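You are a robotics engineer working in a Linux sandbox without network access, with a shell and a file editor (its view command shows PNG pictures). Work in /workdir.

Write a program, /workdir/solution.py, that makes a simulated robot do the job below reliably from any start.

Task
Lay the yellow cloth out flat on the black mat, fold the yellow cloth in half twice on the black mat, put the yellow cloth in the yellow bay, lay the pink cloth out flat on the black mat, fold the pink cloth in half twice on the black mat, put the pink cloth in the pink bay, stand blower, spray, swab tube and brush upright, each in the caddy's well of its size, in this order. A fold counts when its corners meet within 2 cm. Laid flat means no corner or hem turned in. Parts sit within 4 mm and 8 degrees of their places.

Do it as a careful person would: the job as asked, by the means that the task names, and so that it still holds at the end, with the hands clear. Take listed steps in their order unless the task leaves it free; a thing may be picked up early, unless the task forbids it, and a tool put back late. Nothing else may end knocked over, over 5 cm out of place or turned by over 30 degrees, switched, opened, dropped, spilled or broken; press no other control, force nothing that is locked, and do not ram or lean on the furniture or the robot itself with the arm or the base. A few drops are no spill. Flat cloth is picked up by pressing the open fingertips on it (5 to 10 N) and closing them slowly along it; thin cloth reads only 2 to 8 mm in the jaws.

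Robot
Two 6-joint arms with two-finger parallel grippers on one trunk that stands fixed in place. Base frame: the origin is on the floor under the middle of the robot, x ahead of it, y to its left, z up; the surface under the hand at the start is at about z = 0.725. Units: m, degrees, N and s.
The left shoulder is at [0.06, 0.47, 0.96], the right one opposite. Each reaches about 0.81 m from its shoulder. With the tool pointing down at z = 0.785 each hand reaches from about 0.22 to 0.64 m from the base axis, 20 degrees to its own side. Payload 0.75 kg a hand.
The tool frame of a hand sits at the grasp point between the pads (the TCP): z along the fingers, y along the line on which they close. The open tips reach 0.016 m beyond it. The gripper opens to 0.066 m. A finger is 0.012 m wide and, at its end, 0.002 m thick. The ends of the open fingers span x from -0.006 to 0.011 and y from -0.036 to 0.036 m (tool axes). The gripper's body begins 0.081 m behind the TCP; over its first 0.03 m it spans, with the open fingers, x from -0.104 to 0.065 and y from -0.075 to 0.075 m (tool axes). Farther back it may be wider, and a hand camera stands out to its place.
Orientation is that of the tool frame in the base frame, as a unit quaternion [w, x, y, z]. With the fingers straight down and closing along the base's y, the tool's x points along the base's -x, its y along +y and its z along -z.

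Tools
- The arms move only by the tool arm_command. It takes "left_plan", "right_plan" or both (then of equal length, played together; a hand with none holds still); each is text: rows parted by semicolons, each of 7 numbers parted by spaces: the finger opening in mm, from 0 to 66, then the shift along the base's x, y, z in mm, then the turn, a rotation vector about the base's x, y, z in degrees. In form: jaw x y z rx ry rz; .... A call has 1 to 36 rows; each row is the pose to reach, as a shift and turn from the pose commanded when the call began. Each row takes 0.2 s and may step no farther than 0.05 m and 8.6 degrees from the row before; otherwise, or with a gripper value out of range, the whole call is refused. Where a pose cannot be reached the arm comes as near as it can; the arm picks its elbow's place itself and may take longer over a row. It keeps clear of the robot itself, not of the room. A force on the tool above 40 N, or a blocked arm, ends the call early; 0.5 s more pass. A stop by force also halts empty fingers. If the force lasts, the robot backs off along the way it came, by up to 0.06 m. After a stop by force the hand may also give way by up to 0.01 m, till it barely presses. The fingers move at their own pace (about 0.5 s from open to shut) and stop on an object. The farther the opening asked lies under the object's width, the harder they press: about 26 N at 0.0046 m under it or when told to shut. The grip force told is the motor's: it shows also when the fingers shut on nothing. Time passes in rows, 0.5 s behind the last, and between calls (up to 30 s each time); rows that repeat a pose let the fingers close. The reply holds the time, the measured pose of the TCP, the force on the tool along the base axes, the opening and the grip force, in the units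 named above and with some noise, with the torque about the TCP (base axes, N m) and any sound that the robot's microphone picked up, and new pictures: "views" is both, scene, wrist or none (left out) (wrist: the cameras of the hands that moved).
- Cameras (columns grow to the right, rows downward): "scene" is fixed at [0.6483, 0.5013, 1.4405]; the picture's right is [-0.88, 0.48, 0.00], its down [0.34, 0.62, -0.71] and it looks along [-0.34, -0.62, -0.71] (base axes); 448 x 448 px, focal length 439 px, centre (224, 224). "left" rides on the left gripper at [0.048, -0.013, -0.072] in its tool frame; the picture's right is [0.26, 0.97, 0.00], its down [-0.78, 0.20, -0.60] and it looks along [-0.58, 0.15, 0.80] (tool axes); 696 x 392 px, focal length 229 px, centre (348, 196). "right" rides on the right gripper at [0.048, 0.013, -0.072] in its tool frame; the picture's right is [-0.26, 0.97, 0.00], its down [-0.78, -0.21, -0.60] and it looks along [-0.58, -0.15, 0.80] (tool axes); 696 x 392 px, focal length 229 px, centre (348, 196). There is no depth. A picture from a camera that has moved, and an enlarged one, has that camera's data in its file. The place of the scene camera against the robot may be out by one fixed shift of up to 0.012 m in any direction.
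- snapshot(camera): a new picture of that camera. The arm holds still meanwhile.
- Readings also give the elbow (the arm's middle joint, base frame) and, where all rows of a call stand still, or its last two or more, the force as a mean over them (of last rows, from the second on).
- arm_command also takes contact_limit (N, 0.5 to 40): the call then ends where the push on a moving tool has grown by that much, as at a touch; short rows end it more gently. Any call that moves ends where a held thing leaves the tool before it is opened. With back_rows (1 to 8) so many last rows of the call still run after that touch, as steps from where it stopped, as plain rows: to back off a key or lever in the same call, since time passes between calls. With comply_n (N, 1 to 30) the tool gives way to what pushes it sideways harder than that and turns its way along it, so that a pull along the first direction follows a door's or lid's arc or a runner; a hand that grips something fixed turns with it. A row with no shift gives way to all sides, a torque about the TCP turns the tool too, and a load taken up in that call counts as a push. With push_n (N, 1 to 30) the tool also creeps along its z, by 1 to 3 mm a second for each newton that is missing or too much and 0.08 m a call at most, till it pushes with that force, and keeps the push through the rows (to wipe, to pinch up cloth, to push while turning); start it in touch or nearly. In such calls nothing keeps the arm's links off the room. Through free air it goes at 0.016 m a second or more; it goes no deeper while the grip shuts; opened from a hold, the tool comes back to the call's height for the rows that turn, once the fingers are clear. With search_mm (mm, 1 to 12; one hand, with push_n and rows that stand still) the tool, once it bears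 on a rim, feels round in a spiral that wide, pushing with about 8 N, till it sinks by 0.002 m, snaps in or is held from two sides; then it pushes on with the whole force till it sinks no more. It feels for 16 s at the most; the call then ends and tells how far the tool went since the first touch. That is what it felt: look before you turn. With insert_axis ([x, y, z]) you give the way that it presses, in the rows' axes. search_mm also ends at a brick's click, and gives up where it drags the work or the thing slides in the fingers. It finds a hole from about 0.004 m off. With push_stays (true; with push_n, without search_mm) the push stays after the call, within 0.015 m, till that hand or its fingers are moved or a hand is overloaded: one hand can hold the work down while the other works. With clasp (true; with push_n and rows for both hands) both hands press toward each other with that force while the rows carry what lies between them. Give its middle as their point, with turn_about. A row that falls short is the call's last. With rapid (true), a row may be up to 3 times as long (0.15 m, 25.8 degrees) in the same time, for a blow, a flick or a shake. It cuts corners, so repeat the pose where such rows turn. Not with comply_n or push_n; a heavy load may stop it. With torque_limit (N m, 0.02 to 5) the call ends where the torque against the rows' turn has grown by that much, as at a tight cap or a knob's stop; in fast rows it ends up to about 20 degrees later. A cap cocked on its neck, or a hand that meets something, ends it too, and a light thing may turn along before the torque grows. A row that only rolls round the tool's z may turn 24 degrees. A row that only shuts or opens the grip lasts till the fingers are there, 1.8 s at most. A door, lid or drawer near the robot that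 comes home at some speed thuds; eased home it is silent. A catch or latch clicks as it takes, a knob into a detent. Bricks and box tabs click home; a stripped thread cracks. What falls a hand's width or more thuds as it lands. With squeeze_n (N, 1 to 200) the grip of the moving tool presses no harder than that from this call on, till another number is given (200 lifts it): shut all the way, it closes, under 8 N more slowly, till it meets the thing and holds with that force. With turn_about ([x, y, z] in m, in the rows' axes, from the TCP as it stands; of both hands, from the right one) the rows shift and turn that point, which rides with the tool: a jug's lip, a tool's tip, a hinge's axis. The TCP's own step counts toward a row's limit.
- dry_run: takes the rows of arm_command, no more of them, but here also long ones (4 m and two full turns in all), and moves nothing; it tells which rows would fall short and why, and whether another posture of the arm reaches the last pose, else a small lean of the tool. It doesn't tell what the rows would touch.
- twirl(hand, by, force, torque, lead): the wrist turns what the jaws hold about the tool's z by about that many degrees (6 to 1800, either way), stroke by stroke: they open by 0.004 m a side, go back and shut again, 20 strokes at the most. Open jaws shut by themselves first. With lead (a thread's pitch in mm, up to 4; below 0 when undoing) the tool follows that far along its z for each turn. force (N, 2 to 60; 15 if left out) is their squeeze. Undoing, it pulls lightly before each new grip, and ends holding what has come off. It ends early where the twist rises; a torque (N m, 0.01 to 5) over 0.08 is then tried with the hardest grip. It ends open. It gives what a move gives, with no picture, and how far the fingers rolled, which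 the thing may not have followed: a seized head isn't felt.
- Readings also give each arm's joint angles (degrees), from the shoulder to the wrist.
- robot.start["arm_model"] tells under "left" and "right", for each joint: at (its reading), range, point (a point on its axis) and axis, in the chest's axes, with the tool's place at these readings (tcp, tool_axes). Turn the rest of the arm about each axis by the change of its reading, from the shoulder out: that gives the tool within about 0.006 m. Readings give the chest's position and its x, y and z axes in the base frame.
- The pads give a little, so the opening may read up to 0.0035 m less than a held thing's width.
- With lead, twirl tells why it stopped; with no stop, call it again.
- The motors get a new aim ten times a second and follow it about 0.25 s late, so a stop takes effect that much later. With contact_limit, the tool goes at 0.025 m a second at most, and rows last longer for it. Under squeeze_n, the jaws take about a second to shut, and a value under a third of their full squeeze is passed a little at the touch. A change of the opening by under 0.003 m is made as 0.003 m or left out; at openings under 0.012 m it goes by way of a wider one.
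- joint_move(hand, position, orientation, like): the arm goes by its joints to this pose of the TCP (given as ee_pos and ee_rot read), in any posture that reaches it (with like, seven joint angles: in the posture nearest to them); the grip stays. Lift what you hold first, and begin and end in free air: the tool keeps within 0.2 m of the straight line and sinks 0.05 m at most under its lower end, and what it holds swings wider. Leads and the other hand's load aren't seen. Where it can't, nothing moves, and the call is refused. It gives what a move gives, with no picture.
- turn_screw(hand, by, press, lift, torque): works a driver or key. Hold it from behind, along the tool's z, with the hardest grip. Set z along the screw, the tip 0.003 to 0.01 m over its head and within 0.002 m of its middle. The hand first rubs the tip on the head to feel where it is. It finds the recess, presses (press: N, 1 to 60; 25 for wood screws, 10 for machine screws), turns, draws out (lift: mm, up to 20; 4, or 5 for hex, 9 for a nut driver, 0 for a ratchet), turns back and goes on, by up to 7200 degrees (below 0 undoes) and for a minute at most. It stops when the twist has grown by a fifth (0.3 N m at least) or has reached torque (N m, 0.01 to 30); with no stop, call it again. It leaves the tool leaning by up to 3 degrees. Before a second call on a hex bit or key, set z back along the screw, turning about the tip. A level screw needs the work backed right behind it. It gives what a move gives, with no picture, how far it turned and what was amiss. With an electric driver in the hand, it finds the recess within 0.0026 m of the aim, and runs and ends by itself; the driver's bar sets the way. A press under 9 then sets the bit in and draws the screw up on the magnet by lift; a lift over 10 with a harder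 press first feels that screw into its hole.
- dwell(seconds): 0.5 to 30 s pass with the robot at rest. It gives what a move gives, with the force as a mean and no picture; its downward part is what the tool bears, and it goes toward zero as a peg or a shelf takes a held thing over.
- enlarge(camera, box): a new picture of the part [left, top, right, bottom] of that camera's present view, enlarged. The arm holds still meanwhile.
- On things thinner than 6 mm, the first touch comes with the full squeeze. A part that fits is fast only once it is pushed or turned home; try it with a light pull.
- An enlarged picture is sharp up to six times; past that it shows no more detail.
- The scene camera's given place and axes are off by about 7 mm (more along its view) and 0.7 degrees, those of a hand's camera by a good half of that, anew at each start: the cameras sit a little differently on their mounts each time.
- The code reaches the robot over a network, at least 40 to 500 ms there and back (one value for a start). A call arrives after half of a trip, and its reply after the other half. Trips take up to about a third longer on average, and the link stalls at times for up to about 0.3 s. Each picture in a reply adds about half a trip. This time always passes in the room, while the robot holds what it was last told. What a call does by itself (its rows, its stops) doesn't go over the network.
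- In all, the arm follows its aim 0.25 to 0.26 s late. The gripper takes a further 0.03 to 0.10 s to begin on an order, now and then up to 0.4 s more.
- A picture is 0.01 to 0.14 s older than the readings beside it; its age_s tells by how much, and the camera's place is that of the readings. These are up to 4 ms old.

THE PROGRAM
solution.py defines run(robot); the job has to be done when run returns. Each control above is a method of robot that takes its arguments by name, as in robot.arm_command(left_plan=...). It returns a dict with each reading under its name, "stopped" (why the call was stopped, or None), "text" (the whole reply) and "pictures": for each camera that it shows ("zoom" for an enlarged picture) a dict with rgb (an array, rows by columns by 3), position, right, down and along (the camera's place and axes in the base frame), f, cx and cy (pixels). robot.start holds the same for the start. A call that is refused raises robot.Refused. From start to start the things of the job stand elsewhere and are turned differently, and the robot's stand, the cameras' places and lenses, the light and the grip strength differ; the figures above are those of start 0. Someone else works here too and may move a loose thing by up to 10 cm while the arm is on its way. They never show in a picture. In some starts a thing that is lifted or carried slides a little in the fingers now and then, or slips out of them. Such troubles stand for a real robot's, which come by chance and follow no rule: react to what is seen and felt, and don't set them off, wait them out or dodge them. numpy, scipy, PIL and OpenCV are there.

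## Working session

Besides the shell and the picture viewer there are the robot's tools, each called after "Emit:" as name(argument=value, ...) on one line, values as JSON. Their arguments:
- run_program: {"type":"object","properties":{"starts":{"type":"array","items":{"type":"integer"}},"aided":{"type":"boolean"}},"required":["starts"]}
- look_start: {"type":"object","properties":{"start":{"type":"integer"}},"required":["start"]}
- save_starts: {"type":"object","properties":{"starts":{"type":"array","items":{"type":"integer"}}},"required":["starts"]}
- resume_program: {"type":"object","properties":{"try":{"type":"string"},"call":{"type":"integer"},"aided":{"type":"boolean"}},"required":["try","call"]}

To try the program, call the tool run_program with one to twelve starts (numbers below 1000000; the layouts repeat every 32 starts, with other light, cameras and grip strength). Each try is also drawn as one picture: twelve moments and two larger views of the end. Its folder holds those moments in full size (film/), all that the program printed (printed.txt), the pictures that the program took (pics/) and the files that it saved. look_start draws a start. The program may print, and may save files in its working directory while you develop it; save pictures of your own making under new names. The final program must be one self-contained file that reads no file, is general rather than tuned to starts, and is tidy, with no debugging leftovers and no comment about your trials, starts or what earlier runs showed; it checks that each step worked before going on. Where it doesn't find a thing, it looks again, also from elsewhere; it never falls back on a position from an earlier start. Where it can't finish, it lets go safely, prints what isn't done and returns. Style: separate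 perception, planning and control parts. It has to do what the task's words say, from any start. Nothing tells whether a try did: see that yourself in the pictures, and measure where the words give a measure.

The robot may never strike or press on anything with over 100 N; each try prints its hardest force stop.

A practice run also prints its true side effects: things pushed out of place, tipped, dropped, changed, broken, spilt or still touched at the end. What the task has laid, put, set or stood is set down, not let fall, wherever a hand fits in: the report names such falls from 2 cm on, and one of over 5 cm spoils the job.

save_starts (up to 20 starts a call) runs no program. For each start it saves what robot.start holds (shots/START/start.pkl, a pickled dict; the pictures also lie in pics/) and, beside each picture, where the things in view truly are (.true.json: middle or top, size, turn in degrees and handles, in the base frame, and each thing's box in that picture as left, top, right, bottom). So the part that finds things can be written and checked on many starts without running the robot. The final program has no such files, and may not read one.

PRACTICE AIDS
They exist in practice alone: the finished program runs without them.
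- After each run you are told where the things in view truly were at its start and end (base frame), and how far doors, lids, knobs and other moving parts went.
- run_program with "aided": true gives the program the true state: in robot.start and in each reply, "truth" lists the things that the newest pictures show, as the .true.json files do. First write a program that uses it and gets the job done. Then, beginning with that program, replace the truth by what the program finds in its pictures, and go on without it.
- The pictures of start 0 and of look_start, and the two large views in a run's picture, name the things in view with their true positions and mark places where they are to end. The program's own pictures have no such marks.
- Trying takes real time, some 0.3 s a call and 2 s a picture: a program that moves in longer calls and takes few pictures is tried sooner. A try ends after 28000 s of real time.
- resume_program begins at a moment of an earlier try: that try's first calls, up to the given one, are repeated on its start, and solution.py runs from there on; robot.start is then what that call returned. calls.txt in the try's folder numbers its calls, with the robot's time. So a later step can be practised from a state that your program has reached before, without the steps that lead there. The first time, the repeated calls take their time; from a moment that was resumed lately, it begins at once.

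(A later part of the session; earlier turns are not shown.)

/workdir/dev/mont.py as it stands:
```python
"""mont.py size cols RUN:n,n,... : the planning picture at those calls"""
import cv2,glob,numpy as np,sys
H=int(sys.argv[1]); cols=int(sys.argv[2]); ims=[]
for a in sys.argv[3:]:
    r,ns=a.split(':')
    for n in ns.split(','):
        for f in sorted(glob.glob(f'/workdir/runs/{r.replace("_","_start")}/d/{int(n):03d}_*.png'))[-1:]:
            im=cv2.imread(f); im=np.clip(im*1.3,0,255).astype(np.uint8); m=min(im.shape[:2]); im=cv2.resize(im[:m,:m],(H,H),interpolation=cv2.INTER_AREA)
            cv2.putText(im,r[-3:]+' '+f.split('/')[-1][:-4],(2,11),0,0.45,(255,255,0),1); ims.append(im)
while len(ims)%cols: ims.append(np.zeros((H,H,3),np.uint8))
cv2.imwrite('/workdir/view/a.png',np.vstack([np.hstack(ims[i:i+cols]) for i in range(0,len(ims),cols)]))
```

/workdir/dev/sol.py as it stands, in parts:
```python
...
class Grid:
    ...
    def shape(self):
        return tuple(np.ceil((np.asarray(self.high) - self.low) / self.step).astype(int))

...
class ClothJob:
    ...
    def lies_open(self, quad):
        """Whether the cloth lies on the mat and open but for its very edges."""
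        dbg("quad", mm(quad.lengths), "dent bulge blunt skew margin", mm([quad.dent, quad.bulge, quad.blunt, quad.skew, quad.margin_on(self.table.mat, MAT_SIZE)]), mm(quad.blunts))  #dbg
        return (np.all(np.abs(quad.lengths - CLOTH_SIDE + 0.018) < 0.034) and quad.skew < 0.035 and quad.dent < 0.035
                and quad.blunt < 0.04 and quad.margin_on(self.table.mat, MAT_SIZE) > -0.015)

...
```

Emit:
run_program(starts=[900,901,902,903,904,905,906,907,908,909,910,911], aided=true)

```text
start 900: the program ran to its end; ended at 573 s after 328 calls; force stops 0; side effects: none; picture: runs/081_start900/film.png
truly, at the start (base frame, m): yellow cloth middle [0.483, 0.14, 0.74], its own corners [[0.381, 0.099, 0.726], [0.451, 0.147, 0.726], [0.557, 0.076, 0.727], [0.478, 0.23, 0.727]], 29% lying open; black mat top [0.45, -0.1, 0.727], turned -90.0 degrees; yellow bay top [0.396, -0.37, 0.729], turned -90.0 degrees; pink cloth middle [0.42, 0.264, 0.741], its own corners [[0.429, 0.337, 0.726], [0.504, 0.282, 0.726], [0.403, 0.32, 0.729], [0.329, 0.294, 0.726]], 27% lying open; pink bay top [0.564, -0.37, 0.729], turned -90.0 degrees; air blower middle [0.317, -0.568, 0.777], turned 101.0 degrees; screen spray middle [0.408, -0.573, 0.777], turned 87.0 degrees; swab tube middle [0.506, -0.566, 0.764], turned 52.0 degrees; dusting brush middle [0.576, -0.543, 0.769], turned -102.0 degrees; cleaning caddy middle [0.48, -0.395, 0.739], turned -90.0 degrees
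truly, at the end (base frame, m): yellow cloth middle [0.386, -0.372, 0.734], its own corners [[0.439, -0.324, 0.745], [0.432, -0.31, 0.737], [0.444, -0.3, 0.741], [0.444, -0.301, 0.731]], 27% lying open; black mat top [0.45, -0.1, 0.727], turned -90.0 degrees; yellow bay top [0.396, -0.37, 0.729], turned -90.0 degrees; pink cloth middle [0.42, 0.264, 0.741], its own corners [[0.429, 0.337, 0.726], [0.506, 0.282, 0.726], [0.403, 0.32, 0.729], [0.329, 0.294, 0.726]], 27% lying open; pink bay top [0.564, -0.37, 0.729], turned -90.0 degrees; air blower middle [0.317, -0.568, 0.777], turned 101.0 degrees; screen spray middle [0.408, -0.573, 0.777], turned 87.0 degrees; swab tube middle [0.506, -0.566, 0.764], turned 52.0 degrees; dusting brush middle [0.576, -0.543, 0.769], turned -102.0 degrees; cleaning caddy middle [0.48, -0.396, 0.739], turned -90.0 degrees

start 901: the program ran to its end; ended at 595 s after 325 calls; force stops 0; side effects: none; picture: runs/081_start901/film.png
truly, at the start (base frame, m): yellow cloth middle [0.483, 0.14, 0.74], its own corners [[0.381, 0.099, 0.726], [0.451, 0.147, 0.726], [0.557, 0.076, 0.727], [0.478, 0.23, 0.727]], 29% lying open; black mat top [0.45, -0.1, 0.727], turned -90.0 degrees; yellow bay top [0.396, -0.37, 0.729], turned -90.0 degrees; pink cloth middle [0.42, 0.263, 0.741], its own corners [[0.429, 0.337, 0.726], [0.504, 0.282, 0.726], [0.403, 0.32, 0.729], [0.329, 0.294, 0.726]], 27% lying open; pink bay top [0.564, -0.37, 0.729], turned -90.0 degrees; air blower middle [0.338, -0.562, 0.777], turned -101.0 degrees; screen spray middle [0.689, -0.55, 0.777], turned -173.0 degrees; swab tube middle [0.424, -0.583, 0.764], turned -47.0 degrees; dusting brush middle [0.569, -0.572, 0.769], turned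 -64.0 degrees; cleaning caddy middle [0.48, -0.396, 0.739], turned -90.0 degrees
truly, at the end (base frame, m): yellow cloth middle [0.426, -0.078, 0.729], its own corners [[0.292, -0.199, 0.733], [0.309, 0.05, 0.728], [0.557, 0.044, 0.728], [0.543, -0.205, 0.735]], 100% lying open; black mat top [0.45, -0.1, 0.727], turned -90.0 degrees; yellow bay top [0.396, -0.37, 0.729], turned -90.0 degrees; pink cloth middle [0.42, 0.263, 0.741], its own corners [[0.429, 0.337, 0.726], [0.505, 0.282, 0.726], [0.403, 0.32, 0.729], [0.329, 0.294, 0.726]], 27% lying open; pink bay top [0.564, -0.37, 0.729], turned -90.0 degrees; air blower middle [0.338, -0.562, 0.777], turned -101.0 degrees; screen spray middle [0.689, -0.55, 0.777], turned -173.0 degrees; swab tube middle [0.424, -0.583, 0.764], turned -47.0 degrees; dusting brush middle [0.569, -0.572, 0.769], turned -64.0 degrees; cleaning caddy middle [0.48, -0.396, 0.739], turned -90.0 degrees; array drive middle [0.365, 0.473, 0.783], turned -90.0 degrees; memory module middle [0.484, 0.459, 0.748], turned -90.0 degrees; array drive middle [0.365, 0.501, 0.783], turned -90.0 degrees; boot stick middle [0.52, 0.458, 0.753], turned -90.0 degrees; drive rack middle [0.365, 0.515, 0.74], turned -90.0 degrees; cooling fan middle [0.562, 0.461, 0.763], turned -90.0 degrees

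start 902: the program ran to its end; ended at 577 s after 354 calls; force stops 2, the hardest at 40 N; side effects: none; picture: runs/081_start902/film.png
truly, at the start (base frame, m): yellow cloth middle [0.483, 0.14, 0.74], its own corners [[0.381, 0.099, 0.726], [0.451, 0.147, 0.726], [0.557, 0.076, 0.727], [0.478, 0.23, 0.727]], 29% lying open; black mat top [0.45, -0.1, 0.727], turned -90.0 degrees; yellow bay top [0.396, -0.37, 0.729], turned -90.0 degrees; pink cloth middle [0.42, 0.264, 0.741], its own corners [[0.429, 0.337, 0.726], [0.504, 0.282, 0.726], [0.403, 0.32, 0.729], [0.329, 0.294, 0.726]], 27% lying open; pink bay top [0.564, -0.37, 0.729], turned -90.0 degrees; air blower middle [0.478, -0.556, 0.777], turned 17.0 degrees; screen spray middle [0.333, -0.579, 0.777], turned 79.0 degrees; swab tube middle [0.284, -0.59, 0.764], turned -89.0 degrees; dusting brush middle [0.423, -0.568, 0.769], turned -57.0 degrees; cleaning caddy middle [0.48, -0.395, 0.739], turned -90.0 degrees
truly, at the end (base frame, m): yellow cloth middle [0.419, -0.091, 0.729], its own corners [[0.554, 0.028, 0.735], [0.54, -0.222, 0.728], [0.29, -0.212, 0.727], [0.299, 0.039, 0.739]], 99% lying open; black mat top [0.45, -0.1, 0.727], turned -90.0 degrees; yellow bay top [0.396, -0.37, 0.729], turned -90.0 degrees; pink cloth middle [0.42, 0.264, 0.741], its own corners [[0.429, 0.337, 0.726], [0.504, 0.282, 0.726], [0.403, 0.32, 0.729], [0.329, 0.294, 0.726]], 27% lying open; pink bay top [0.564, -0.37, 0.729], turned -90.0 degrees; air blower middle [0.478, -0.556, 0.777], turned 17.0 degrees; screen spray middle [0.333, -0.579, 0.777], turned 79.0 degrees; swab tube middle [0.284, -0.59, 0.764], turned -89.0 degrees; dusting brush middle [0.423, -0.568,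 0.769], turned -57.0 degrees; array drive middle [0.365, 0.473, 0.783], turned -90.0 degrees; drive rack middle [0.365, 0.515, 0.74], turned -90.0 degrees; cooling fan middle [0.562, 0.461, 0.763], turned -90.0 degrees; card rack middle [0.54, 0.5, 0.738], turned -90.0 degrees; dust filter middle [0.6, 0.5, 0.761], turned -90.0 degrees; array chassis middle [0.515, 0.75, 0.799], turned -90.0 degrees

start 903: the program ran to its end; ended at 594 s after 364 calls; force stops 0; side effects: none; picture: runs/081_start903/film.png
truly, at the start (base frame, m): yellow cloth middle [0.433, 0.14, 0.74], its own corners [[0.331, 0.099, 0.726], [0.401, 0.147, 0.726], [0.507, 0.076, 0.727], [0.428, 0.23, 0.727]], 29% lying open; black mat top [0.4, -0.1, 0.727], turned -90.0 degrees; yellow bay top [0.346, -0.37, 0.729], turned -90.0 degrees; pink cloth middle [0.37, 0.263, 0.741], its own corners [[0.379, 0.337, 0.726], [0.454, 0.282, 0.726], [0.353, 0.32, 0.729], [0.279, 0.294, 0.726]], 27% lying open; pink bay top [0.514, -0.37, 0.729], turned -90.0 degrees; air blower middle [0.263, -0.557, 0.777], turned -145.0 degrees; screen spray middle [0.36, -0.563, 0.777], turned 160.0 degrees; swab tube middle [0.445, -0.565, 0.764], turned 55.0 degrees; dusting brush middle [0.517, -0.583, 0.769], turned -94.0 degrees; cleaning caddy middle [0.43, -0.396, 0.739], turned -90.0 degrees
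truly, at the end (base frame, m): yellow cloth middle [0.534, -0.054, 0.732], its own corners [[0.432, 0.083, 0.74], [0.416, -0.163, 0.743], [0.61, -0.189, 0.728], [0.589, 0.037, 0.727]], 79% lying open; black mat top [0.4, -0.1, 0.727], turned -90.0 degrees; yellow bay top [0.346, -0.37, 0.729], turned -90.0 degrees; pink cloth middle [0.393, 0.018, 0.736], its own corners [[0.282, 0.058, 0.728], [0.418, 0.074, 0.73], [0.512, 0.064, 0.728], [0.339, 0.082, 0.726]], 33% lying open; pink bay top [0.514, -0.37, 0.729], turned -90.0 degrees; air blower middle [0.263, -0.557, 0.777], turned -145.0 degrees; screen spray middle [0.36, -0.563, 0.777], turned 160.0 degrees; swab tube middle [0.445, -0.565, 0.764], turned 55.0 degrees; dusting brush middle [0.517, -0.583, 0.769], turned -94.0 degrees; cleaning caddy middle [0.43, -0.396, 0.739], turned -90.0 degrees

start 904: the program ran to its end; ended at 595 s after 315 calls; force stops 0; side effects: none; picture: runs/081_start904/film.png
truly, at the start (base frame, m): yellow cloth middle [0.483, 0.14, 0.74], its own corners [[0.381, 0.099, 0.726], [0.451, 0.147, 0.726], [0.557, 0.076, 0.727], [0.478, 0.23, 0.727]], 29% lying open; black mat top [0.45, -0.1, 0.727], turned -90.0 degrees; yellow bay top [0.396, -0.37, 0.729], turned -90.0 degrees; pink cloth middle [0.42, 0.263, 0.741], its own corners [[0.429, 0.337, 0.726], [0.504, 0.282, 0.726], [0.403, 0.32, 0.729], [0.329, 0.294, 0.726]], 27% lying open; pink bay top [0.564, -0.37, 0.729], turned -90.0 degrees; air blower middle [0.301, -0.55, 0.777], turned -26.0 degrees; screen spray middle [0.397, -0.565, 0.777], turned 86.0 degrees; swab tube middle [0.486, -0.576, 0.764], turned -156.0 degrees; dusting brush middle [0.591, -0.569, 0.769], turned -117.0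 degrees; cleaning caddy middle [0.48, -0.396, 0.739], turned -90.0 degrees
truly, at the end (base frame, m): yellow cloth middle [0.392, -0.377, 0.734], its own corners [[0.456, -0.335, 0.745], [0.448, -0.309, 0.738], [0.445, -0.308, 0.743], [0.454, -0.327, 0.736]], 27% lying open; black mat top [0.45, -0.1, 0.727], turned -90.0 degrees; yellow bay top [0.396, -0.37, 0.729], turned -90.0 degrees; pink cloth middle [0.541, 0.005, 0.729], its own corners [[0.573, 0.099, 0.727], [0.607, -0.136, 0.751], [0.397, -0.089, 0.729], [0.453, 0.151, 0.73]], 81% lying open; pink bay top [0.564, -0.37, 0.729], turned -90.0 degrees; air blower middle [0.301, -0.55, 0.777], turned -26.0 degrees; screen spray middle [0.397, -0.565, 0.777], turned 86.0 degrees; swab tube middle [0.486, -0.576, 0.764], turned -156.0 degrees; dusting brush middle [0.591, -0.569, 0.769], turned -117.0 degrees; cleaning caddy middle [0.48, -0.396, 0.739], turned -90.0 degrees; memory module middle [0.484, 0.459, 0.748], turned -90.0 degrees; dust filter middle [0.6, 0.5, 0.761], turned -90.0 degrees; card rack middle [0.54, 0.5, 0.738], turned -90.0 degrees; cooling fan middle [0.562, 0.539, 0.763], turned -90.0 degrees; array drive middle [0.365, 0.473, 0.783], turned -90.0 degrees; array drive middle [0.365, 0.501, 0.783], turned -90.0 degrees

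start 905: the program ran to its end; ended at 591 s after 331 calls; force stops 0; side effects: none; picture: runs/081_start905/film.png
truly, at the start (base frame, m): yellow cloth middle [0.483, 0.14, 0.74], its own corners [[0.381, 0.099, 0.726], [0.451, 0.147, 0.726], [0.557, 0.076, 0.727], [0.478, 0.23, 0.727]], 29% lying open; black mat top [0.45, -0.1, 0.727], turned -90.0 degrees; yellow bay top [0.396, -0.37, 0.729], turned -90.0 degrees; pink cloth middle [0.42, 0.263, 0.741], its own corners [[0.429, 0.337, 0.726], [0.504, 0.282, 0.726], [0.403, 0.32, 0.729], [0.329, 0.294, 0.726]], 27% lying open; pink bay top [0.564, -0.37, 0.729], turned -90.0 degrees; air blower middle [0.419, -0.57, 0.777], turned 112.0 degrees; screen spray middle [0.324, -0.563, 0.777], turned 31.0 degrees; swab tube middle [0.695, -0.516, 0.764], turned -17.0 degrees; dusting brush middle [0.491, -0.55, 0.769], turned -118.0 degrees; cleaning caddy middle [0.48, -0.396, 0.739], turned -90.0 degrees
truly, at the end (base frame, m): yellow cloth middle [0.585, -0.055, 0.732], its own corners [[0.592, -0.18, 0.749], [0.509, -0.163, 0.728], [0.489, 0.077, 0.735], [0.647, 0.05, 0.732]], 65% lying open; black mat top [0.45, -0.1, 0.727], turned -90.0 degrees; yellow bay top [0.396, -0.37, 0.729], turned -90.0 degrees; pink cloth middle [0.433, 0.033, 0.735], its own corners [[0.305, 0.032, 0.734], [0.416, -0.032, 0.73], [0.518, 0.135, 0.726], [0.359, 0.007, 0.75]], 41% lying open; pink bay top [0.564, -0.37, 0.729], turned -90.0 degrees; air blower middle [0.419, -0.57, 0.777], turned 112.0 degrees; screen spray middle [0.324, -0.563, 0.777], turned 31.0 degrees; swab tube middle [0.695, -0.516, 0.764], turned -17.0 degrees; dusting brush middle [0.491, -0.55, 0.769], turned -118.0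 degrees; cleaning caddy middle [0.48, -0.396, 0.739], turned -90.0 degrees; cooling fan middle [0.562, 0.461, 0.763], turned -90.0 degrees; dust filter middle [0.6, 0.5, 0.761], turned -90.0 degrees; card rack middle [0.54, 0.5, 0.738], turned -90.0 degrees; cooling fan middle [0.562, 0.539, 0.763], turned -90.0 degrees; array drive middle [0.365, 0.473, 0.783], turned -90.0 degrees; controller card middle [0.518, 0.538, 0.76], turned -90.0 degrees

start 906: the program ran to its end; ended at 576 s after 324 calls; force stops 0; side effects: none; picture: runs/081_start906/film.png
truly, at the start (base frame, m): yellow cloth middle [0.483, 0.14, 0.74], its own corners [[0.381, 0.099, 0.726], [0.451, 0.147, 0.726], [0.557, 0.076, 0.727], [0.478, 0.23, 0.727]], 29% lying open; black mat top [0.45, -0.1, 0.727], turned -90.0 degrees; yellow bay top [0.396, -0.37, 0.729], turned -90.0 degrees; pink cloth middle [0.42, 0.264, 0.741], its own corners [[0.429, 0.337, 0.726], [0.504, 0.282, 0.726], [0.403, 0.32, 0.729], [0.329, 0.294, 0.726]], 27% lying open; pink bay top [0.564, -0.37, 0.729], turned -90.0 degrees; air blower middle [0.367, -0.578, 0.777], turned 75.0 degrees; screen spray middle [0.456, -0.548, 0.777], turned 31.0 degrees; swab tube middle [0.64, -0.583, 0.764], turned 139.0 degrees; dusting brush middle [0.564, -0.54, 0.769], turned -112.0 degrees; cleaning caddy middle [0.48, -0.395, 0.739], turned -90.0 degrees; array drive middle [0.365, 0.473, 0.783], turned -90.0 degrees; memory module middle [0.484, 0.459, 0.748], turned -90.0 degrees; boot stick middle [0.52, 0.458, 0.753], turned -90.0 degrees
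truly, at the end (base frame, m): yellow cloth middle [0.446, -0.04, 0.736], its own corners [[0.398, -0.053, 0.744], [0.526, 0.11, 0.732], [0.306, -0.014, 0.735], [0.45, -0.198, 0.728]], 57% lying open; black mat top [0.45, -0.1, 0.727], turned -90.0 degrees; yellow bay top [0.396, -0.37, 0.729], turned -90.0 degrees; pink cloth middle [0.42, 0.263, 0.74], its own corners [[0.429, 0.337, 0.726], [0.506, 0.282, 0.726], [0.403, 0.319, 0.729], [0.328, 0.293, 0.726]], 27% lying open; pink bay top [0.564, -0.37, 0.729], turned -90.0 degrees; air blower middle [0.367, -0.578, 0.777], turned 75.0 degrees; screen spray middle [0.456, -0.548, 0.777], turned 31.0 degrees; swab tube middle [0.64, -0.583, 0.764], turned 139.0 degrees; dusting brush middle [0.564, -0.54, 0.769], turned -112.0 degrees; cleaning caddy middle [0.48, -0.395, 0.739], turned -90.0 degrees

start 907: the program ran to its end; ended at 580 s after 336 calls; force stops 1, the hardest at 40 N; side effects: none; picture: runs/081_start907/film.png
truly, at the start (base frame, m): yellow cloth middle [0.483, 0.14, 0.74], its own corners [[0.381, 0.099, 0.726], [0.451, 0.147, 0.726], [0.557, 0.076, 0.727], [0.478, 0.23, 0.727]], 29% lying open; black mat top [0.45, -0.1, 0.727], turned -90.0 degrees; yellow bay top [0.396, -0.37, 0.729], turned -90.0 degrees; pink cloth middle [0.42, 0.264, 0.741], its own corners [[0.429, 0.337, 0.726], [0.504, 0.282, 0.726], [0.403, 0.32, 0.729], [0.329, 0.294, 0.726]], 27% lying open; pink bay top [0.564, -0.37, 0.729], turned -90.0 degrees; air blower middle [0.614, -0.566, 0.777], turned -119.0 degrees; screen spray middle [0.35, -0.553, 0.777], turned -146.0 degrees; swab tube middle [0.298, -0.563, 0.764], turned 87.0 degrees; dusting brush middle [0.409, -0.558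, 0.769], turned -85.0 degrees; cleaning caddy middle [0.48, -0.395, 0.739], turned -90.0 degrees
truly, at the end (base frame, m): yellow cloth middle [0.398, -0.373, 0.733], its own corners [[0.462, -0.309, 0.733], [0.455, -0.314, 0.741], [0.45, -0.313, 0.742], [0.46, -0.31, 0.731]], 27% lying open; black mat top [0.45, -0.1, 0.727], turned -90.0 degrees; yellow bay top [0.396, -0.37, 0.729], turned -90.0 degrees; pink cloth middle [0.485, -0.083, 0.73], its own corners [[0.541, -0.21, 0.737], [0.539, -0.208, 0.734], [0.545, 0.046, 0.728], [0.541, 0.045, 0.744]], 51% lying open; pink bay top [0.564, -0.37, 0.729], turned -90.0 degrees; air blower middle [0.614, -0.566, 0.777], turned -119.0 degrees; screen spray middle [0.35, -0.553, 0.777], turned -146.0 degrees; swab tube middle [0.298, -0.563, 0.764], turned 87.0 degrees; dusting brush middle [0.409, -0.558, 0.769], turned -85.0 degrees; cleaning caddy middle [0.48, -0.396, 0.739], turned -90.0 degrees; array drive middle [0.365, 0.473, 0.783], turned -90.0 degrees; memory module middle [0.484, 0.459, 0.748], turned -90.0 degrees; boot stick middle [0.52, 0.458, 0.753], turned -90.0 degrees; array drive middle [0.365, 0.501, 0.783], turned -90.0 degrees; cooling fan middle [0.562, 0.461, 0.763], turned -90.0 degrees

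start 908: the program ran to its end; ended at 608 s after 332 calls; force stops 1, the hardest at 42 N; side effects: none; picture: runs/081_start908/film.png
truly, at the start (base frame, m): yellow cloth middle [0.483, 0.14, 0.74], its own corners [[0.381, 0.099, 0.726], [0.451, 0.147, 0.726], [0.557, 0.076, 0.727], [0.478, 0.23, 0.727]], 29% lying open; black mat top [0.45, -0.1, 0.727], turned -90.0 degrees; yellow bay top [0.396, -0.37, 0.729], turned -90.0 degrees; pink cloth middle [0.42, 0.263, 0.741], its own corners [[0.429, 0.337, 0.726], [0.504, 0.282, 0.726], [0.403, 0.32, 0.729], [0.329, 0.294, 0.726]], 27% lying open; pink bay top [0.564, -0.37, 0.729], turned -90.0 degrees; air blower middle [0.34, -0.567, 0.777], turned -23.0 degrees; screen spray middle [0.666, -0.569, 0.777], turned -28.0 degrees; swab tube middle [0.572, -0.577, 0.764], turned 156.0 degrees; dusting brush middle [0.455, -0.54, 0.769], turned -109.0 degrees; cleaning caddy middle [0.48, -0.396, 0.739], turned -90.0 degrees
truly, at the end (base frame, m): yellow cloth middle [0.442, -0.092, 0.73], its own corners [[0.308, 0.026, 0.728], [0.335, -0.202, 0.74], [0.578, -0.201, 0.736], [0.563, 0.034, 0.737]], 95% lying open; black mat top [0.45, -0.1, 0.727], turned -90.0 degrees; yellow bay top [0.396, -0.37, 0.729], turned -90.0 degrees; pink cloth middle [0.42, 0.263, 0.741], its own corners [[0.429, 0.337, 0.726], [0.504, 0.282, 0.726], [0.403, 0.32, 0.729], [0.329, 0.294, 0.726]], 27% lying open; pink bay top [0.564, -0.37, 0.729], turned -90.0 degrees; air blower middle [0.34, -0.567, 0.777], turned -23.0 degrees; screen spray middle [0.666, -0.569, 0.777], turned -28.0 degrees; swab tube middle [0.572, -0.577, 0.764], turned 156.0 degrees; dusting brush middle [0.455, -0.54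, 0.769], turned -109.0 degrees; cleaning caddy middle [0.48, -0.396, 0.739], turned -90.0 degrees; cooling fan middle [0.562, 0.461, 0.763], turned -90.0 degrees; card rack middle [0.54, 0.5, 0.738], turned -90.0 degrees; dust filter middle [0.6, 0.5, 0.761], turned -90.0 degrees; array drive middle [0.365, 0.473, 0.783], turned -90.0 degrees; array drive middle [0.365, 0.501, 0.783], turned -90.0 degrees; cooling fan middle [0.562, 0.539, 0.763], turned -90.0 degrees

start 909: the program ran to its end; ended at 595 s after 356 calls; force stops 0; side effects: none; picture: runs/081_start909/film.png
truly, at the start (base frame, m): yellow cloth middle [0.433, 0.14, 0.74], its own corners [[0.331, 0.099, 0.726], [0.401, 0.147, 0.726], [0.507, 0.076, 0.727], [0.428, 0.23, 0.727]], 29% lying open; black mat top [0.4, -0.1, 0.727], turned -90.0 degrees; yellow bay top [0.346, -0.37, 0.729], turned -90.0 degrees; pink cloth middle [0.37, 0.263, 0.741], its own corners [[0.379, 0.337, 0.726], [0.454, 0.282, 0.726], [0.353, 0.32, 0.729], [0.279, 0.294, 0.726]], 27% lying open; pink bay top [0.514, -0.37, 0.729], turned -90.0 degrees; air blower middle [0.326, -0.569, 0.777], turned 165.0 degrees; screen spray middle [0.449, -0.595, 0.777], turned -116.0 degrees; swab tube middle [0.551, -0.581, 0.764], turned -5.0 degrees; dusting brush middle [0.481, -0.538, 0.769], turned -103.0 degrees; cleaning caddy middle [0.43, -0.396, 0.739], turned -90.0 degrees
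truly, at the end (base frame, m): yellow cloth middle [0.544, -0.007, 0.731], its own corners [[0.621, 0.111, 0.73], [0.419, 0.096, 0.733], [0.443, -0.151, 0.736], [0.594, -0.099, 0.727]], 77% lying open; black mat top [0.4, -0.1, 0.727], turned -90.0 degrees; yellow bay top [0.346, -0.37, 0.729], turned -90.0 degrees; pink cloth middle [0.385, 0.249, 0.737], its own corners [[0.382, 0.328, 0.726], [0.465, 0.288, 0.729], [0.359, 0.3, 0.733], [0.268, 0.249, 0.726]], 31% lying open; pink bay top [0.514, -0.37, 0.729], turned -90.0 degrees; air blower middle [0.326, -0.569, 0.777], turned 165.0 degrees; screen spray middle [0.449, -0.595, 0.777], turned -116.0 degrees; swab tube middle [0.551, -0.581, 0.764], turned -5.0 degrees; dusting brush middle [0.481, -0.538, 0.769], turned -103.0 degrees; cleaning caddy middle [0.43, -0.396, 0.739], turned -90.0 degrees; cooling fan middle [0.512, 0.461, 0.763], turned -90.0 degrees; boot stick middle [0.47, 0.458, 0.753], turned -90.0 degrees; dust filter middle [0.55, 0.5, 0.761], turned -90.0 degrees; memory module middle [0.434, 0.459, 0.748], turned -90.0 degrees; card rack middle [0.49, 0.5, 0.738], turned -90.0 degrees; cooling fan middle [0.512, 0.539, 0.763], turned -90.0 degrees

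start 910: the program ran to its end; ended at 580 s after 335 calls; force stops 1, the hardest at 40 N; side effects: none; picture: runs/081_start910/film.png
truly, at the start (base frame, m): yellow cloth middle [0.483, 0.09, 0.74], its own corners [[0.381, 0.049, 0.726], [0.451, 0.097, 0.726], [0.557, 0.026, 0.727], [0.478, 0.18, 0.727]], 29% lying open; black mat top [0.45, -0.15, 0.727], turned -90.0 degrees; yellow bay top [0.396, -0.42, 0.729], turned -90.0 degrees; pink cloth middle [0.42, 0.214, 0.741], its own corners [[0.429, 0.287, 0.726], [0.504, 0.232, 0.726], [0.403, 0.27, 0.729], [0.329, 0.244, 0.726]], 27% lying open; pink bay top [0.564, -0.42, 0.729], turned -90.0 degrees; air blower middle [0.365, -0.61, 0.777], turned 153.0 degrees; screen spray middle [0.648, -0.592, 0.777], turned 15.0 degrees; swab tube middle [0.427, -0.605, 0.764], turned 116.0 degrees; dusting brush middle [0.484, -0.608, 0.769], turned -99.0 degrees; cleaning caddy middle [0.48, -0.445, 0.739], turned -90.0 degrees
truly, at the end (base frame, m): yellow cloth middle [0.396, -0.426, 0.734], its own corners [[0.449, -0.383, 0.747], [0.46, -0.365, 0.733], [0.46, -0.361, 0.731], [0.46, -0.37, 0.73]], 27% lying open; black mat top [0.45, -0.15, 0.727], turned -90.0 degrees; yellow bay top [0.396, -0.42, 0.729], turned -90.0 degrees; pink cloth middle [0.485, -0.132, 0.73], its own corners [[0.542, -0.263, 0.73], [0.541, -0.259, 0.736], [0.545, -0.004, 0.73], [0.545, -0.008, 0.728]], 52% lying open; pink bay top [0.564, -0.42, 0.729], turned -90.0 degrees; air blower middle [0.365, -0.61, 0.777], turned 153.0 degrees; screen spray middle [0.648, -0.592, 0.777], turned 15.0 degrees; swab tube middle [0.427, -0.605, 0.764], turned 116.0 degrees; dusting brush middle [0.484, -0.608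, 0.769], turned -99.0 degrees; cleaning caddy middle [0.48, -0.445, 0.739], turned -90.0 degrees; array drive middle [0.365, 0.423, 0.783], turned -90.0 degrees; memory module middle [0.484, 0.409, 0.748], turned -90.0 degrees; boot stick middle [0.52, 0.408, 0.753], turned -90.0 degrees; cooling fan middle [0.562, 0.411, 0.763], turned -90.0 degrees

start 911: the program ran to its end; ended at 585 s after 330 calls; force stops 1, the hardest at 40 N; side effects: none; picture: runs/081_start911/film.png
truly, at the start (base frame, m): yellow cloth middle [0.483, 0.14, 0.74], its own corners [[0.381, 0.099, 0.726], [0.451, 0.147, 0.726], [0.557, 0.076, 0.727], [0.478, 0.23, 0.727]], 29% lying open; black mat top [0.45, -0.1, 0.727], turned -90.0 degrees; yellow bay top [0.396, -0.37, 0.729], turned -90.0 degrees; pink cloth middle [0.42, 0.263, 0.741], its own corners [[0.429, 0.337, 0.726], [0.504, 0.282, 0.726], [0.403, 0.32, 0.729], [0.329, 0.294, 0.726]], 27% lying open; pink bay top [0.564, -0.37, 0.729], turned -90.0 degrees; air blower middle [0.307, -0.555, 0.777], turned 134.0 degrees; screen spray middle [0.414, -0.555, 0.777], turned -82.0 degrees; swab tube middle [0.683, -0.561, 0.764], turned -157.0 degrees; dusting brush middle [0.538, -0.546, 0.769], turned -123.0 degrees; cleaning caddy middle [0.48, -0.396, 0.739], turned -90.0 degrees
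truly, at the end (base frame, m): yellow cloth middle [0.389, -0.085, 0.73], its own corners [[0.532, -0.197, 0.733], [0.481, 0.044, 0.742], [0.279, 0.031, 0.726], [0.28, -0.214, 0.742]], 92% lying open; black mat top [0.45, -0.1, 0.727], turned -90.0 degrees; yellow bay top [0.396, -0.37, 0.729], turned -90.0 degrees; pink cloth middle [0.42, 0.263, 0.741], its own corners [[0.429, 0.337, 0.726], [0.504, 0.282, 0.726], [0.403, 0.32, 0.729], [0.329, 0.294, 0.726]], 27% lying open; pink bay top [0.564, -0.37, 0.729], turned -90.0 degrees; air blower middle [0.307, -0.555, 0.777], turned 134.0 degrees; screen spray middle [0.414, -0.555, 0.777], turned -82.0 degrees; swab tube middle [0.683, -0.561, 0.764], turned -157.0 degrees; dusting brush middle [0.538, -0.546, 0.769], turned -123.0 degrees; array drive middle [0.365, 0.473, 0.783], turned -90.0 degrees; drive rack middle [0.365, 0.515, 0.74], turned -90.0 degrees; cleaning caddy middle [0.48, -0.396, 0.739], turned -90.0 degrees
```

```bash
cd /workdir; python3 dev/tr.py 081
```

```text
900  44:y28>R(3.3,9.2) 66:y41>R(2.6,4.1) 86:y53>R(2.2,1.5) 105:y81>H(2.2,2.2)In 134:y95i0/15,0/9,0/9 158:y95i0/10 169:y96=12>H(1.9,2.2)In 198:y97>H(2.6,2.2)In 226:y90>H(8.5,1.9)In 252:y99i0/12,0/10 267:y99i=8>FOLD1 283:y50[[4,6,6],[-2,1,16]] REL13/23 313:y26 REL8/20 REL24/27 UNFINISHED
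901  44:y28>R(7.0,7.8) 68:y46>R(7.2,2.0) 91:y93>H(2.0,1.8)In 122:y90i1/31,0/15,1/24,1/10 157:y93i1/24,0/12 175:y94=17>H(1.8,3.2)Out 207:y97i0/14,0/9 230:y98i=8>H(2.4,1.8)In 255:y91i1/31,0/14,0/12,1/14 290:y94i1/13 299:y95=12>H(2.0,1.8)In UNFINISHED
902  44:y28>R(2.5,4.3) 70:y49>R(1.8,7.6) 90:y95>H(2.5,2.5)In 118:y98i0/13 127:y99i=10>H(2.2,2.2)In 152:y99i0/10,0/11 170:y100i=8>R(2.5,2.5) 191:y95>H(2.5,2.2)In 217:y91i1/23,1/18,1/16 240:y95i0/10,0/10,1/10=19>H(1.8,2.2)In 271:y99i0/9 283:y99i=5>H!F(2.2,2.5)In 311:y94>H!F(1.8,2.5)In 340:y98i0/14,0/10 UNFINISHED
903  44:y28>R(4.7,8.2) 68:y46>R(2.0,2.0)!left 89:y49>R(3.1,3.5) 111:y62>R(1.6,3.1) 135:y67>R(2.0,1.6) 156:y83>R(2.3,2.7) 176:y81>R(2.0,2.0) 196:y77>H(3.5,2.3)In 220:y88i0/24,1/18,1/18,1/14,1/15,1/10 272:y90i0/18,1/16,1/10,1/11 308:y90=23>R(2.0,1.6) 324:y90>R(2.3,8.6) 345:y90>R(2.7,2.7) UNFINISHED
904  44:y28>R(7.8,2.3) 65:y40>R(8.1,1.8) 87:y77>H(1.8,2.6)In 115:y94i0/15,0/12,0/9 143:y96i=12>H(2.6,2.1)Out 167:y93i0/15,0/14 185:y95i0/10 193:y95=9>FOLD1 207:y51[[0,7,9],[-6,2,12]] REL26/28 238:y27 REL22/24 REL29/29 259:p27>D(2.1) 275:p56>R(2.1,2.6) 297:p69>R(1.8,2.1) UNFINISHED
905  44:y28>Rmiss 59:y34>D(1.5) 75:y44>H(3.7,2.2)In 103:y48>R(2.8,2.5) 124:y84>H(2.2,1.9)In 153:y95>R(2.8,1.9) 175:y98>R!left(0.0,2.2)miss 191:y95>R(8.7,9.6) 214:y86>R(2.2,1.9) 233:y76>D(1.9) 246:y54>R(2.2,2.8) 269:y76>R(2.2,3.1) 291:y70>R(2.2,3.1) 312:y69>R(3.1,2.8) UNFINISHED
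906  44:y28>R(3.9,2.4) 69:y46>R(1.8,2.4) 90:y84>H(1.8,2.4)In 119:y87i0/20,1/26,1/24,1/10,1/14 159:y91i1/17,0/13,0/9,1/11,1/11 200:y95=12>H(1.8,7.2)In 230:y95i1/11 243:y95i=8>FOLD1 256:y50[[6,-4,4],[-20,-5,1]] 258:y50[[6,-4,4],[-20,-5,1]]>Rmiss 273:y50[[-3,-3,6],[-21,-4,2]]>Rmiss 287:y50[[-5,-7,3],[-23,-7,2]]>R(0.0,2.4)miss 301:y50[[0,-18,3],[0,0,0]]>R(0.3,2.7)miss 314:y50[[-5,-15,3],[-29,-13,1]]>D(2.4) UNFINISHED
907  44:y28>R(7.1,8.4) 67:y54>R(3.1,2.5) 87:y53>R(1.9,2.2) 106:y78>H(2.2,2.5)In 134:y98i0/12 143:y98i=8>FOLD1 160:y50[[4,0,6],[13,8,6]] REL29/29 192:y26 REL18/19 REL12/16 213:p27>D!F(2.5) 232:p44>H(2.8,2.2)In 260:p76>R(10.2,3.1) 283:p60>H(1.5,1.9)In 310:p98i0/14 321:p99i=8>FOLD1 UNFINISHED
908  44:y28>R(3.4,4.1) 71:y45>R(0.0,3.7)miss 85:y44>R(2.0,2.4) 103:y69>H(2.7,2.4)In 131:y91i0/32,0/15,1/19 158:y92i1/17,1/17 176:y91=23>H(2.7,2.0)In 208:y89>R!F(2.7,1.7) 229:y66>H(2.0,2.0)In 258:y90i1/35,0/29,1/19 287:y91i1/29,1/11 308:y93=33>H(2.0,7.1)Out UNFINISHED
909  44:y28>R(2.9,8.5) 66:y45>R(1.9,3.2) 86:y55>R(2.2,2.0)!left 107:y38>H(3.1,3.0)In 134:y73i0/66,1/44,1/37,1/44,1/36,0/12,1/21 194:y75i0/62,1/54,1/39,1/15=62>H(3.0,2.4)In 218:y86>H(1.8,2.2)In 248:y87>R(2.3,1.6) 270:y80>H!left(0.2,2.0)miss 287:y76>Hmiss 299:y73>D(1.8) 316:y44>R(3.0,2.3) 339:y46>R(5.4,1.9) UNFINISHED
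910  44:y28>R(7.3,4.2) 65:y55>H!left(0.4,2.5)miss 81:y54>H(1.1,2.5)In 106:y96i0/20,1/17 124:y98i0/15 137:y99=13>H!F(1.9,2.5)Out 169:y96i0/14,0/9 185:y98i=6>FOLD1 202:y51[[0,11,5],[-32,-8,5]] REL29/34 230:y27 REL29/32 REL24/29 248:p27>D(2.7) 266:p46>R(2.3,3.2) 290:p73>H(1.9,2.1)In 318:p100i=8>FOLD1 UNFINISHED
911  44:y28>R(2.4,4.0) 69:y51>Rmiss 82:y51>R(2.0,2.0) 100:y37>R(2.4,2.8) 125:y67>Rmiss 137:y67>Rmiss 149:y68>R(2.4,2.4) 166:y81>H(2.4,2.0)In 199:y95i0/20,0/11 216:y99i=18>H(2.4,2.0)In 246:y96>H!F(2.4,2.0)In 277:y86i1/45,1/39,0/19,0/13,1/17,1/9 UNFINISHED
```

```bash
cd /workdir; for a in 900:169 900:198 900:226 901:230 901:299 902:127 902:170 902:283 902:311 904:143 905:153 905:175 910:137 911:216 911:246 903:308 903:324 908:208 909:218 909:248; do echo "$a $(grep -h "^\[${a#*:} .*\(quad\)" runs/081_start${a%:*}/dbg.txt | sort -u | cut -d' ' -f4- | sed 's/dent bulge blunt skew margin//')"; done; grep -h "STOP" runs/081_start9*/dbg.txt | cut -c1-200 | head -20; grep -h -A1 "^\[[0-9]* [0-9]*s\] strip" runs/081*/dbg.txt | cut -c1-150;  grep -h "^\[[0-9]* [0-9]*s\] packet\|REL" runs/081*/dbg.txt | cut -c1-150
```

```text
900:169 
900:198 [247.9, 255.3, 255.8, 261.8]  [3.1, 4.2, 9.0, 1.9, -17.9] [3.5, 4.6, 4.6, 9.0]
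900:226 [259.8, 249.1, 209.1, 268.0]  [9.6, 6.0, 19.3, 19.0, -28.7] [19.3, 3.8, 3.5, 0.6]
901:230 
901:299 
902:127 
902:170 
902:283 
902:311 [240.5, 261.6, 240.5, 255.6]  [2.9, 3.5, 2.4, 4.4, -26.6] [1.9, 1.8, 2.4, 0.4]
904:143 
905:153 [261.3, 250.5, 246.2, 261.4]  [8.6, 6.1, 9.5, 2.2, -23.4] [3.5, 9.5, 7.3, 8.6]
905:175 [255.0, 35.9, 396.5, 267.2]  [0.0, 256.7, 38.2, 112.3, -48.1] [8.1, 2.5, 38.2, 15.7]
910:137 
911:216 
911:246 [274.6, 262.1, 237.2, 260.3]  [2.9, 4.4, 15.5, 3.2, -6.8] [15.5, 8.6, 4.9, 1.9]
903:308 
903:324 [253.4, 226.1, 244.2, 254.4]  [4.6, 8.2, 16.0, 13.3, -73.8] [16.0, 4.0, 11.6, 4.5]
908:208 [250.3, 259.6, 230.0, 252.0]  [12.4, 5.4, 15.4, 12.5, -41.0] [12.2, 15.4, 4.5, 10.1]
909:218 [256.5, 229.3, 226.8, 263.6]  [9.3, 6.0, 18.2, 49.7, -9.4] [3.5, 14.6, 5.2, 18.2]
909:248 [250.4, 247.1, 212.0, 263.0]  [6.4, 5.1, 15.3, 6.7, -23.0] [9.1, 15.3, 1.1, 6.2]
[294 480s] STOP stopped in row 2 (right hand): the force on the tool passed its limit at 40 N (the readings are from after the stop); the commanded pose is now the measured one time: 479.8
[320 522s] STOP stopped in row 5 (left hand): the force on the tool passed its limit at 40 N (the readings are from after the stop); the commanded pose is now the measured one time: 522.0
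[83 129s] STOP stopped in row 3 (right hand): the held thing left the tool; the commanded pose is now the measured one time: 128.6
[187 334s] STOP stopped in row 3 (left hand): the held thing left the tool; the commanded pose is now the measured one time: 333.5
[224 375s] STOP stopped in row 4 (left hand): the force on the tool passed its limit at 40 N (the readings are from after the stop); the commanded pose is now the measured one time: 375.1
[219 404s] STOP stopped in row 4 (right hand): the force on the tool passed its limit at 42 N (the readings are from after the stop); the commanded pose is now the measured one time: 403.8
[101 169s] STOP stopped in row 3 (right hand): the held thing left the tool; the commanded pose is now the measured one time: 168.7
[283 468s] STOP stopped in row 3 (left hand): the held thing left the tool; the commanded pose is now the measured one time: 468.4
[77 130s] STOP stopped in row 3 (left hand): the held thing left the tool; the commanded pose is now the measured one time: 130.0
[149 251s] STOP stopped in row 6 (right hand): the force on the tool passed its limit at 40 N (the readings are from after the stop); the commanded pose is now the measured one time: 250.8
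[257 469s] STOP stopped in row 6 (right hand): the force on the tool passed its limit at 40 N (the readings are from after the stop); the commanded pose is now the measured one time: 469.0
[283 495s] strip [129.9, 262.2, 128.5, 256.3] dent bulge blunt skew margin [2.9, 2.5, 7.0, 1.9, 17.5]
[283 495s] OFF strip fr0( 13,  1, 3) fr1(  9,  7, 9) fl2(  9,  5,17) fl3(  7,  7, 1) [130 262 129 256]
--
[207 394s] strip [132.0, 263.7, 130.4, 252.3] dent bulge blunt skew margin [3.1, 3.1, 6.0, 5.6, 14.2]
[207 394s] OFF strip fr0( 10,  1, 5) fr3( 10,  8,14) fl1( 10,  7, 8) fl2( 16,  5,20) [132 264 130 252]
--
[256 428s] strip [117.2, 258.8, 130.4, 255.1] dent bulge blunt skew margin [8.5, 16.4, 4.9, 8.4, 15.7]
[256 428s] OFF strip fr2(  2,  3, 0) fr3( 22, -1, 1) fl0(  1,  4, 4) fl1(  7,  0, 0) [117 259 130 255]
--
[160 279s] strip [132.9, 258.9, 129.3, 255.2] dent bulge blunt skew margin [1.4, 3.1, 6.1, 7.6, 19.2]
[160 279s] OFF strip fr1(  8,  8,17) fr2( 21,  0,11) fl0(  1,  0,10) fl3(  5,  0, 4) [133 259 129 255]
--
[202 349s] strip [127.9, 267.2, 128.4, 260.9] dent bulge blunt skew margin [4.2, 5.1, 8.7, 4.1, 13.1]
[202 349s] OFF strip fr0( 40,  1,15) fr1(  8,  9,10) fl2(  5,  1, 5) fl3(  5, 12, 0) [128 267 128 261]
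[303 527s] REL [[1, 2, 10], [-1, 0, 11], [-4, -10, 20]] max 23 [0.398, -0.013, 0.732] 0.755
[313 546s] REL [[1, 1, 8], [-1, 0, 9], [-4, -6, 19]] max 20 [0.4, -0.01, 0.731] 0.75
[313 546s] packet [134.5, 133.6, 132.0, 128.4] dent bulge blunt skew margin [1.0, 1.7, 4.5, 0.1, 3.5]
[328 572s] REL [[-12, -9, 6], [0, 1, 10], [-5, -23, 14]] max 27 [0.386, -0.372, 0.734] 0.754
[225 429s] REL [[-10, 13, 4], [-13, 16, 9], [-2, -8, 17]] max 28 [0.405, -0.019, 0.732] 0.749
[238 453s] REL [[-9, 11, 4], [-11, 14, 7], [0, -6, 13]] max 24 [0.409, -0.017, 0.732] 0.747
[238 453s] packet [134.5, 136.3, 144.5, 128.0] dent bulge blunt skew margin [1.5, 1.9, 13.5, 6.4, 7.9]
[255 483s] REL [[-6, 18, 2], [-9, 19, 7], [2, -8, 9]] max 29 [0.392, -0.377, 0.734] 0.749
[182 310s] REL [[2, 0, 3], [-27, -1, 8], [-4, 1, 10]] max 29 [0.392, -0.019, 0.732] 0.747
[192 328s] REL [[2, 0, 3], [-4, 2, 9], [-16, 4, 9]] max 19 [0.394, -0.019, 0.731] 0.745
[192 328s] packet [132.2, 128.6, 134.9, 129.0] dent bulge blunt skew margin [1.4, 3.6, 3.7, 0.8, 13.4]
[209 356s] REL [[2, 1, 2], [-5, -4, 10], [-10, -3, 11]] max 16 [0.398, -0.373, 0.733] 0.747
[221 378s] REL [[0, 11, 1], [-9, 3, 3], [-28, 1, 17]] max 34 [0.395, -0.065, 0.733] 0.761
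[230 391s] REL [[3, 6, 1], [0, 12, 1], [-26, 2, 14]] max 32 [0.4, -0.063, 0.733] 0.76
[230 391s] packet [133.1, 134.4, 131.2, 128.2] dent bulge blunt skew margin [1.4, 1.6, 9.1, 2.9, 9.3]
[244 416s] REL [[0, 9, 1], [0, 5, 3], [-11, -13, 17]] max 29 [0.396, -0.426, 0.734] 0.754
```

```bash
cd /workdir; HALF=0.2 python3 dev/crop.py 1.7 6 081_start900/d/{169,198,226}_see 081_start902/d/{127,170,283,311}_see 081_start905/d/{153,175,191,214}_see 081_start903/d/{220,308,324}_see 081_start909/d/{134,218,248}_see 081_start911/d/{216,246,277}_see 081_start908/d/{131,176,208,308}_see
```

```text
(no output)
```

View /workdir/view/a.png

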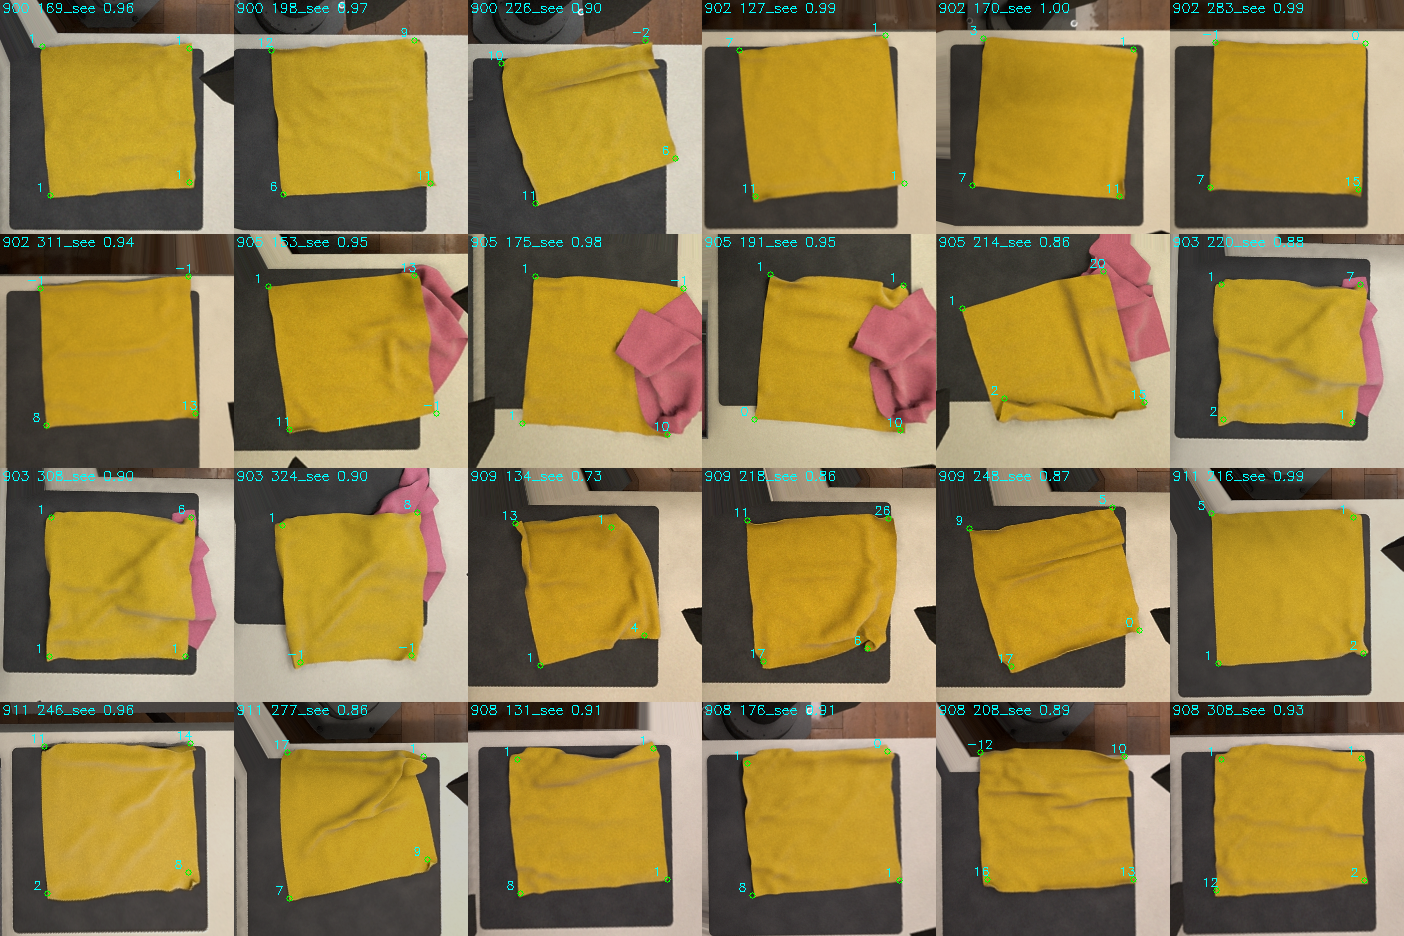

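```bash
cd /workdir; HALF=0.145 python3 dev/crop.py 1.05 5 081_start900/d/{267,283,313}_see 081_start904/d/{193,207,238}_see 081_start906/d/{243,256}_see 081_start907/d/{143,160,192}_see 081_start910/d/{185,202,230}_see 081_start907/d/336_see; cp view/a.png view/b.png; python3 dev/mont.py 230 6 081_903:111,135,156,176,196,220 081_905:44,59,75,103,124,153;  python3 - <<'E'
import cv2,numpy as np
a=cv2.imread('/workdir/view/b.png');b=cv2.imread('/workdir/view/a.png');w=max(a.shape[1],b.shape[1])
cv2.imwrite('/workdir/view/a.png',np.vstack([np.pad(x,((0,0),(0,w-x.shape[1]),(0,0))) for x in (a,b)]))
E
cat > dev/stack.py <<'E'
import cv2,numpy as np
a=cv2.imread('/workdir/view/b.png');b=cv2.imread('/workdir/view/a.png');w=max(a.shape[1],b.shape[1])
cv2.imwrite('/workdir/view/a.png',np.vstack([np.pad(x,((0,0),(0,w-x.shape[1]),(0,0))) for x in (a,b)]))
E
```

```text
(no output)
```

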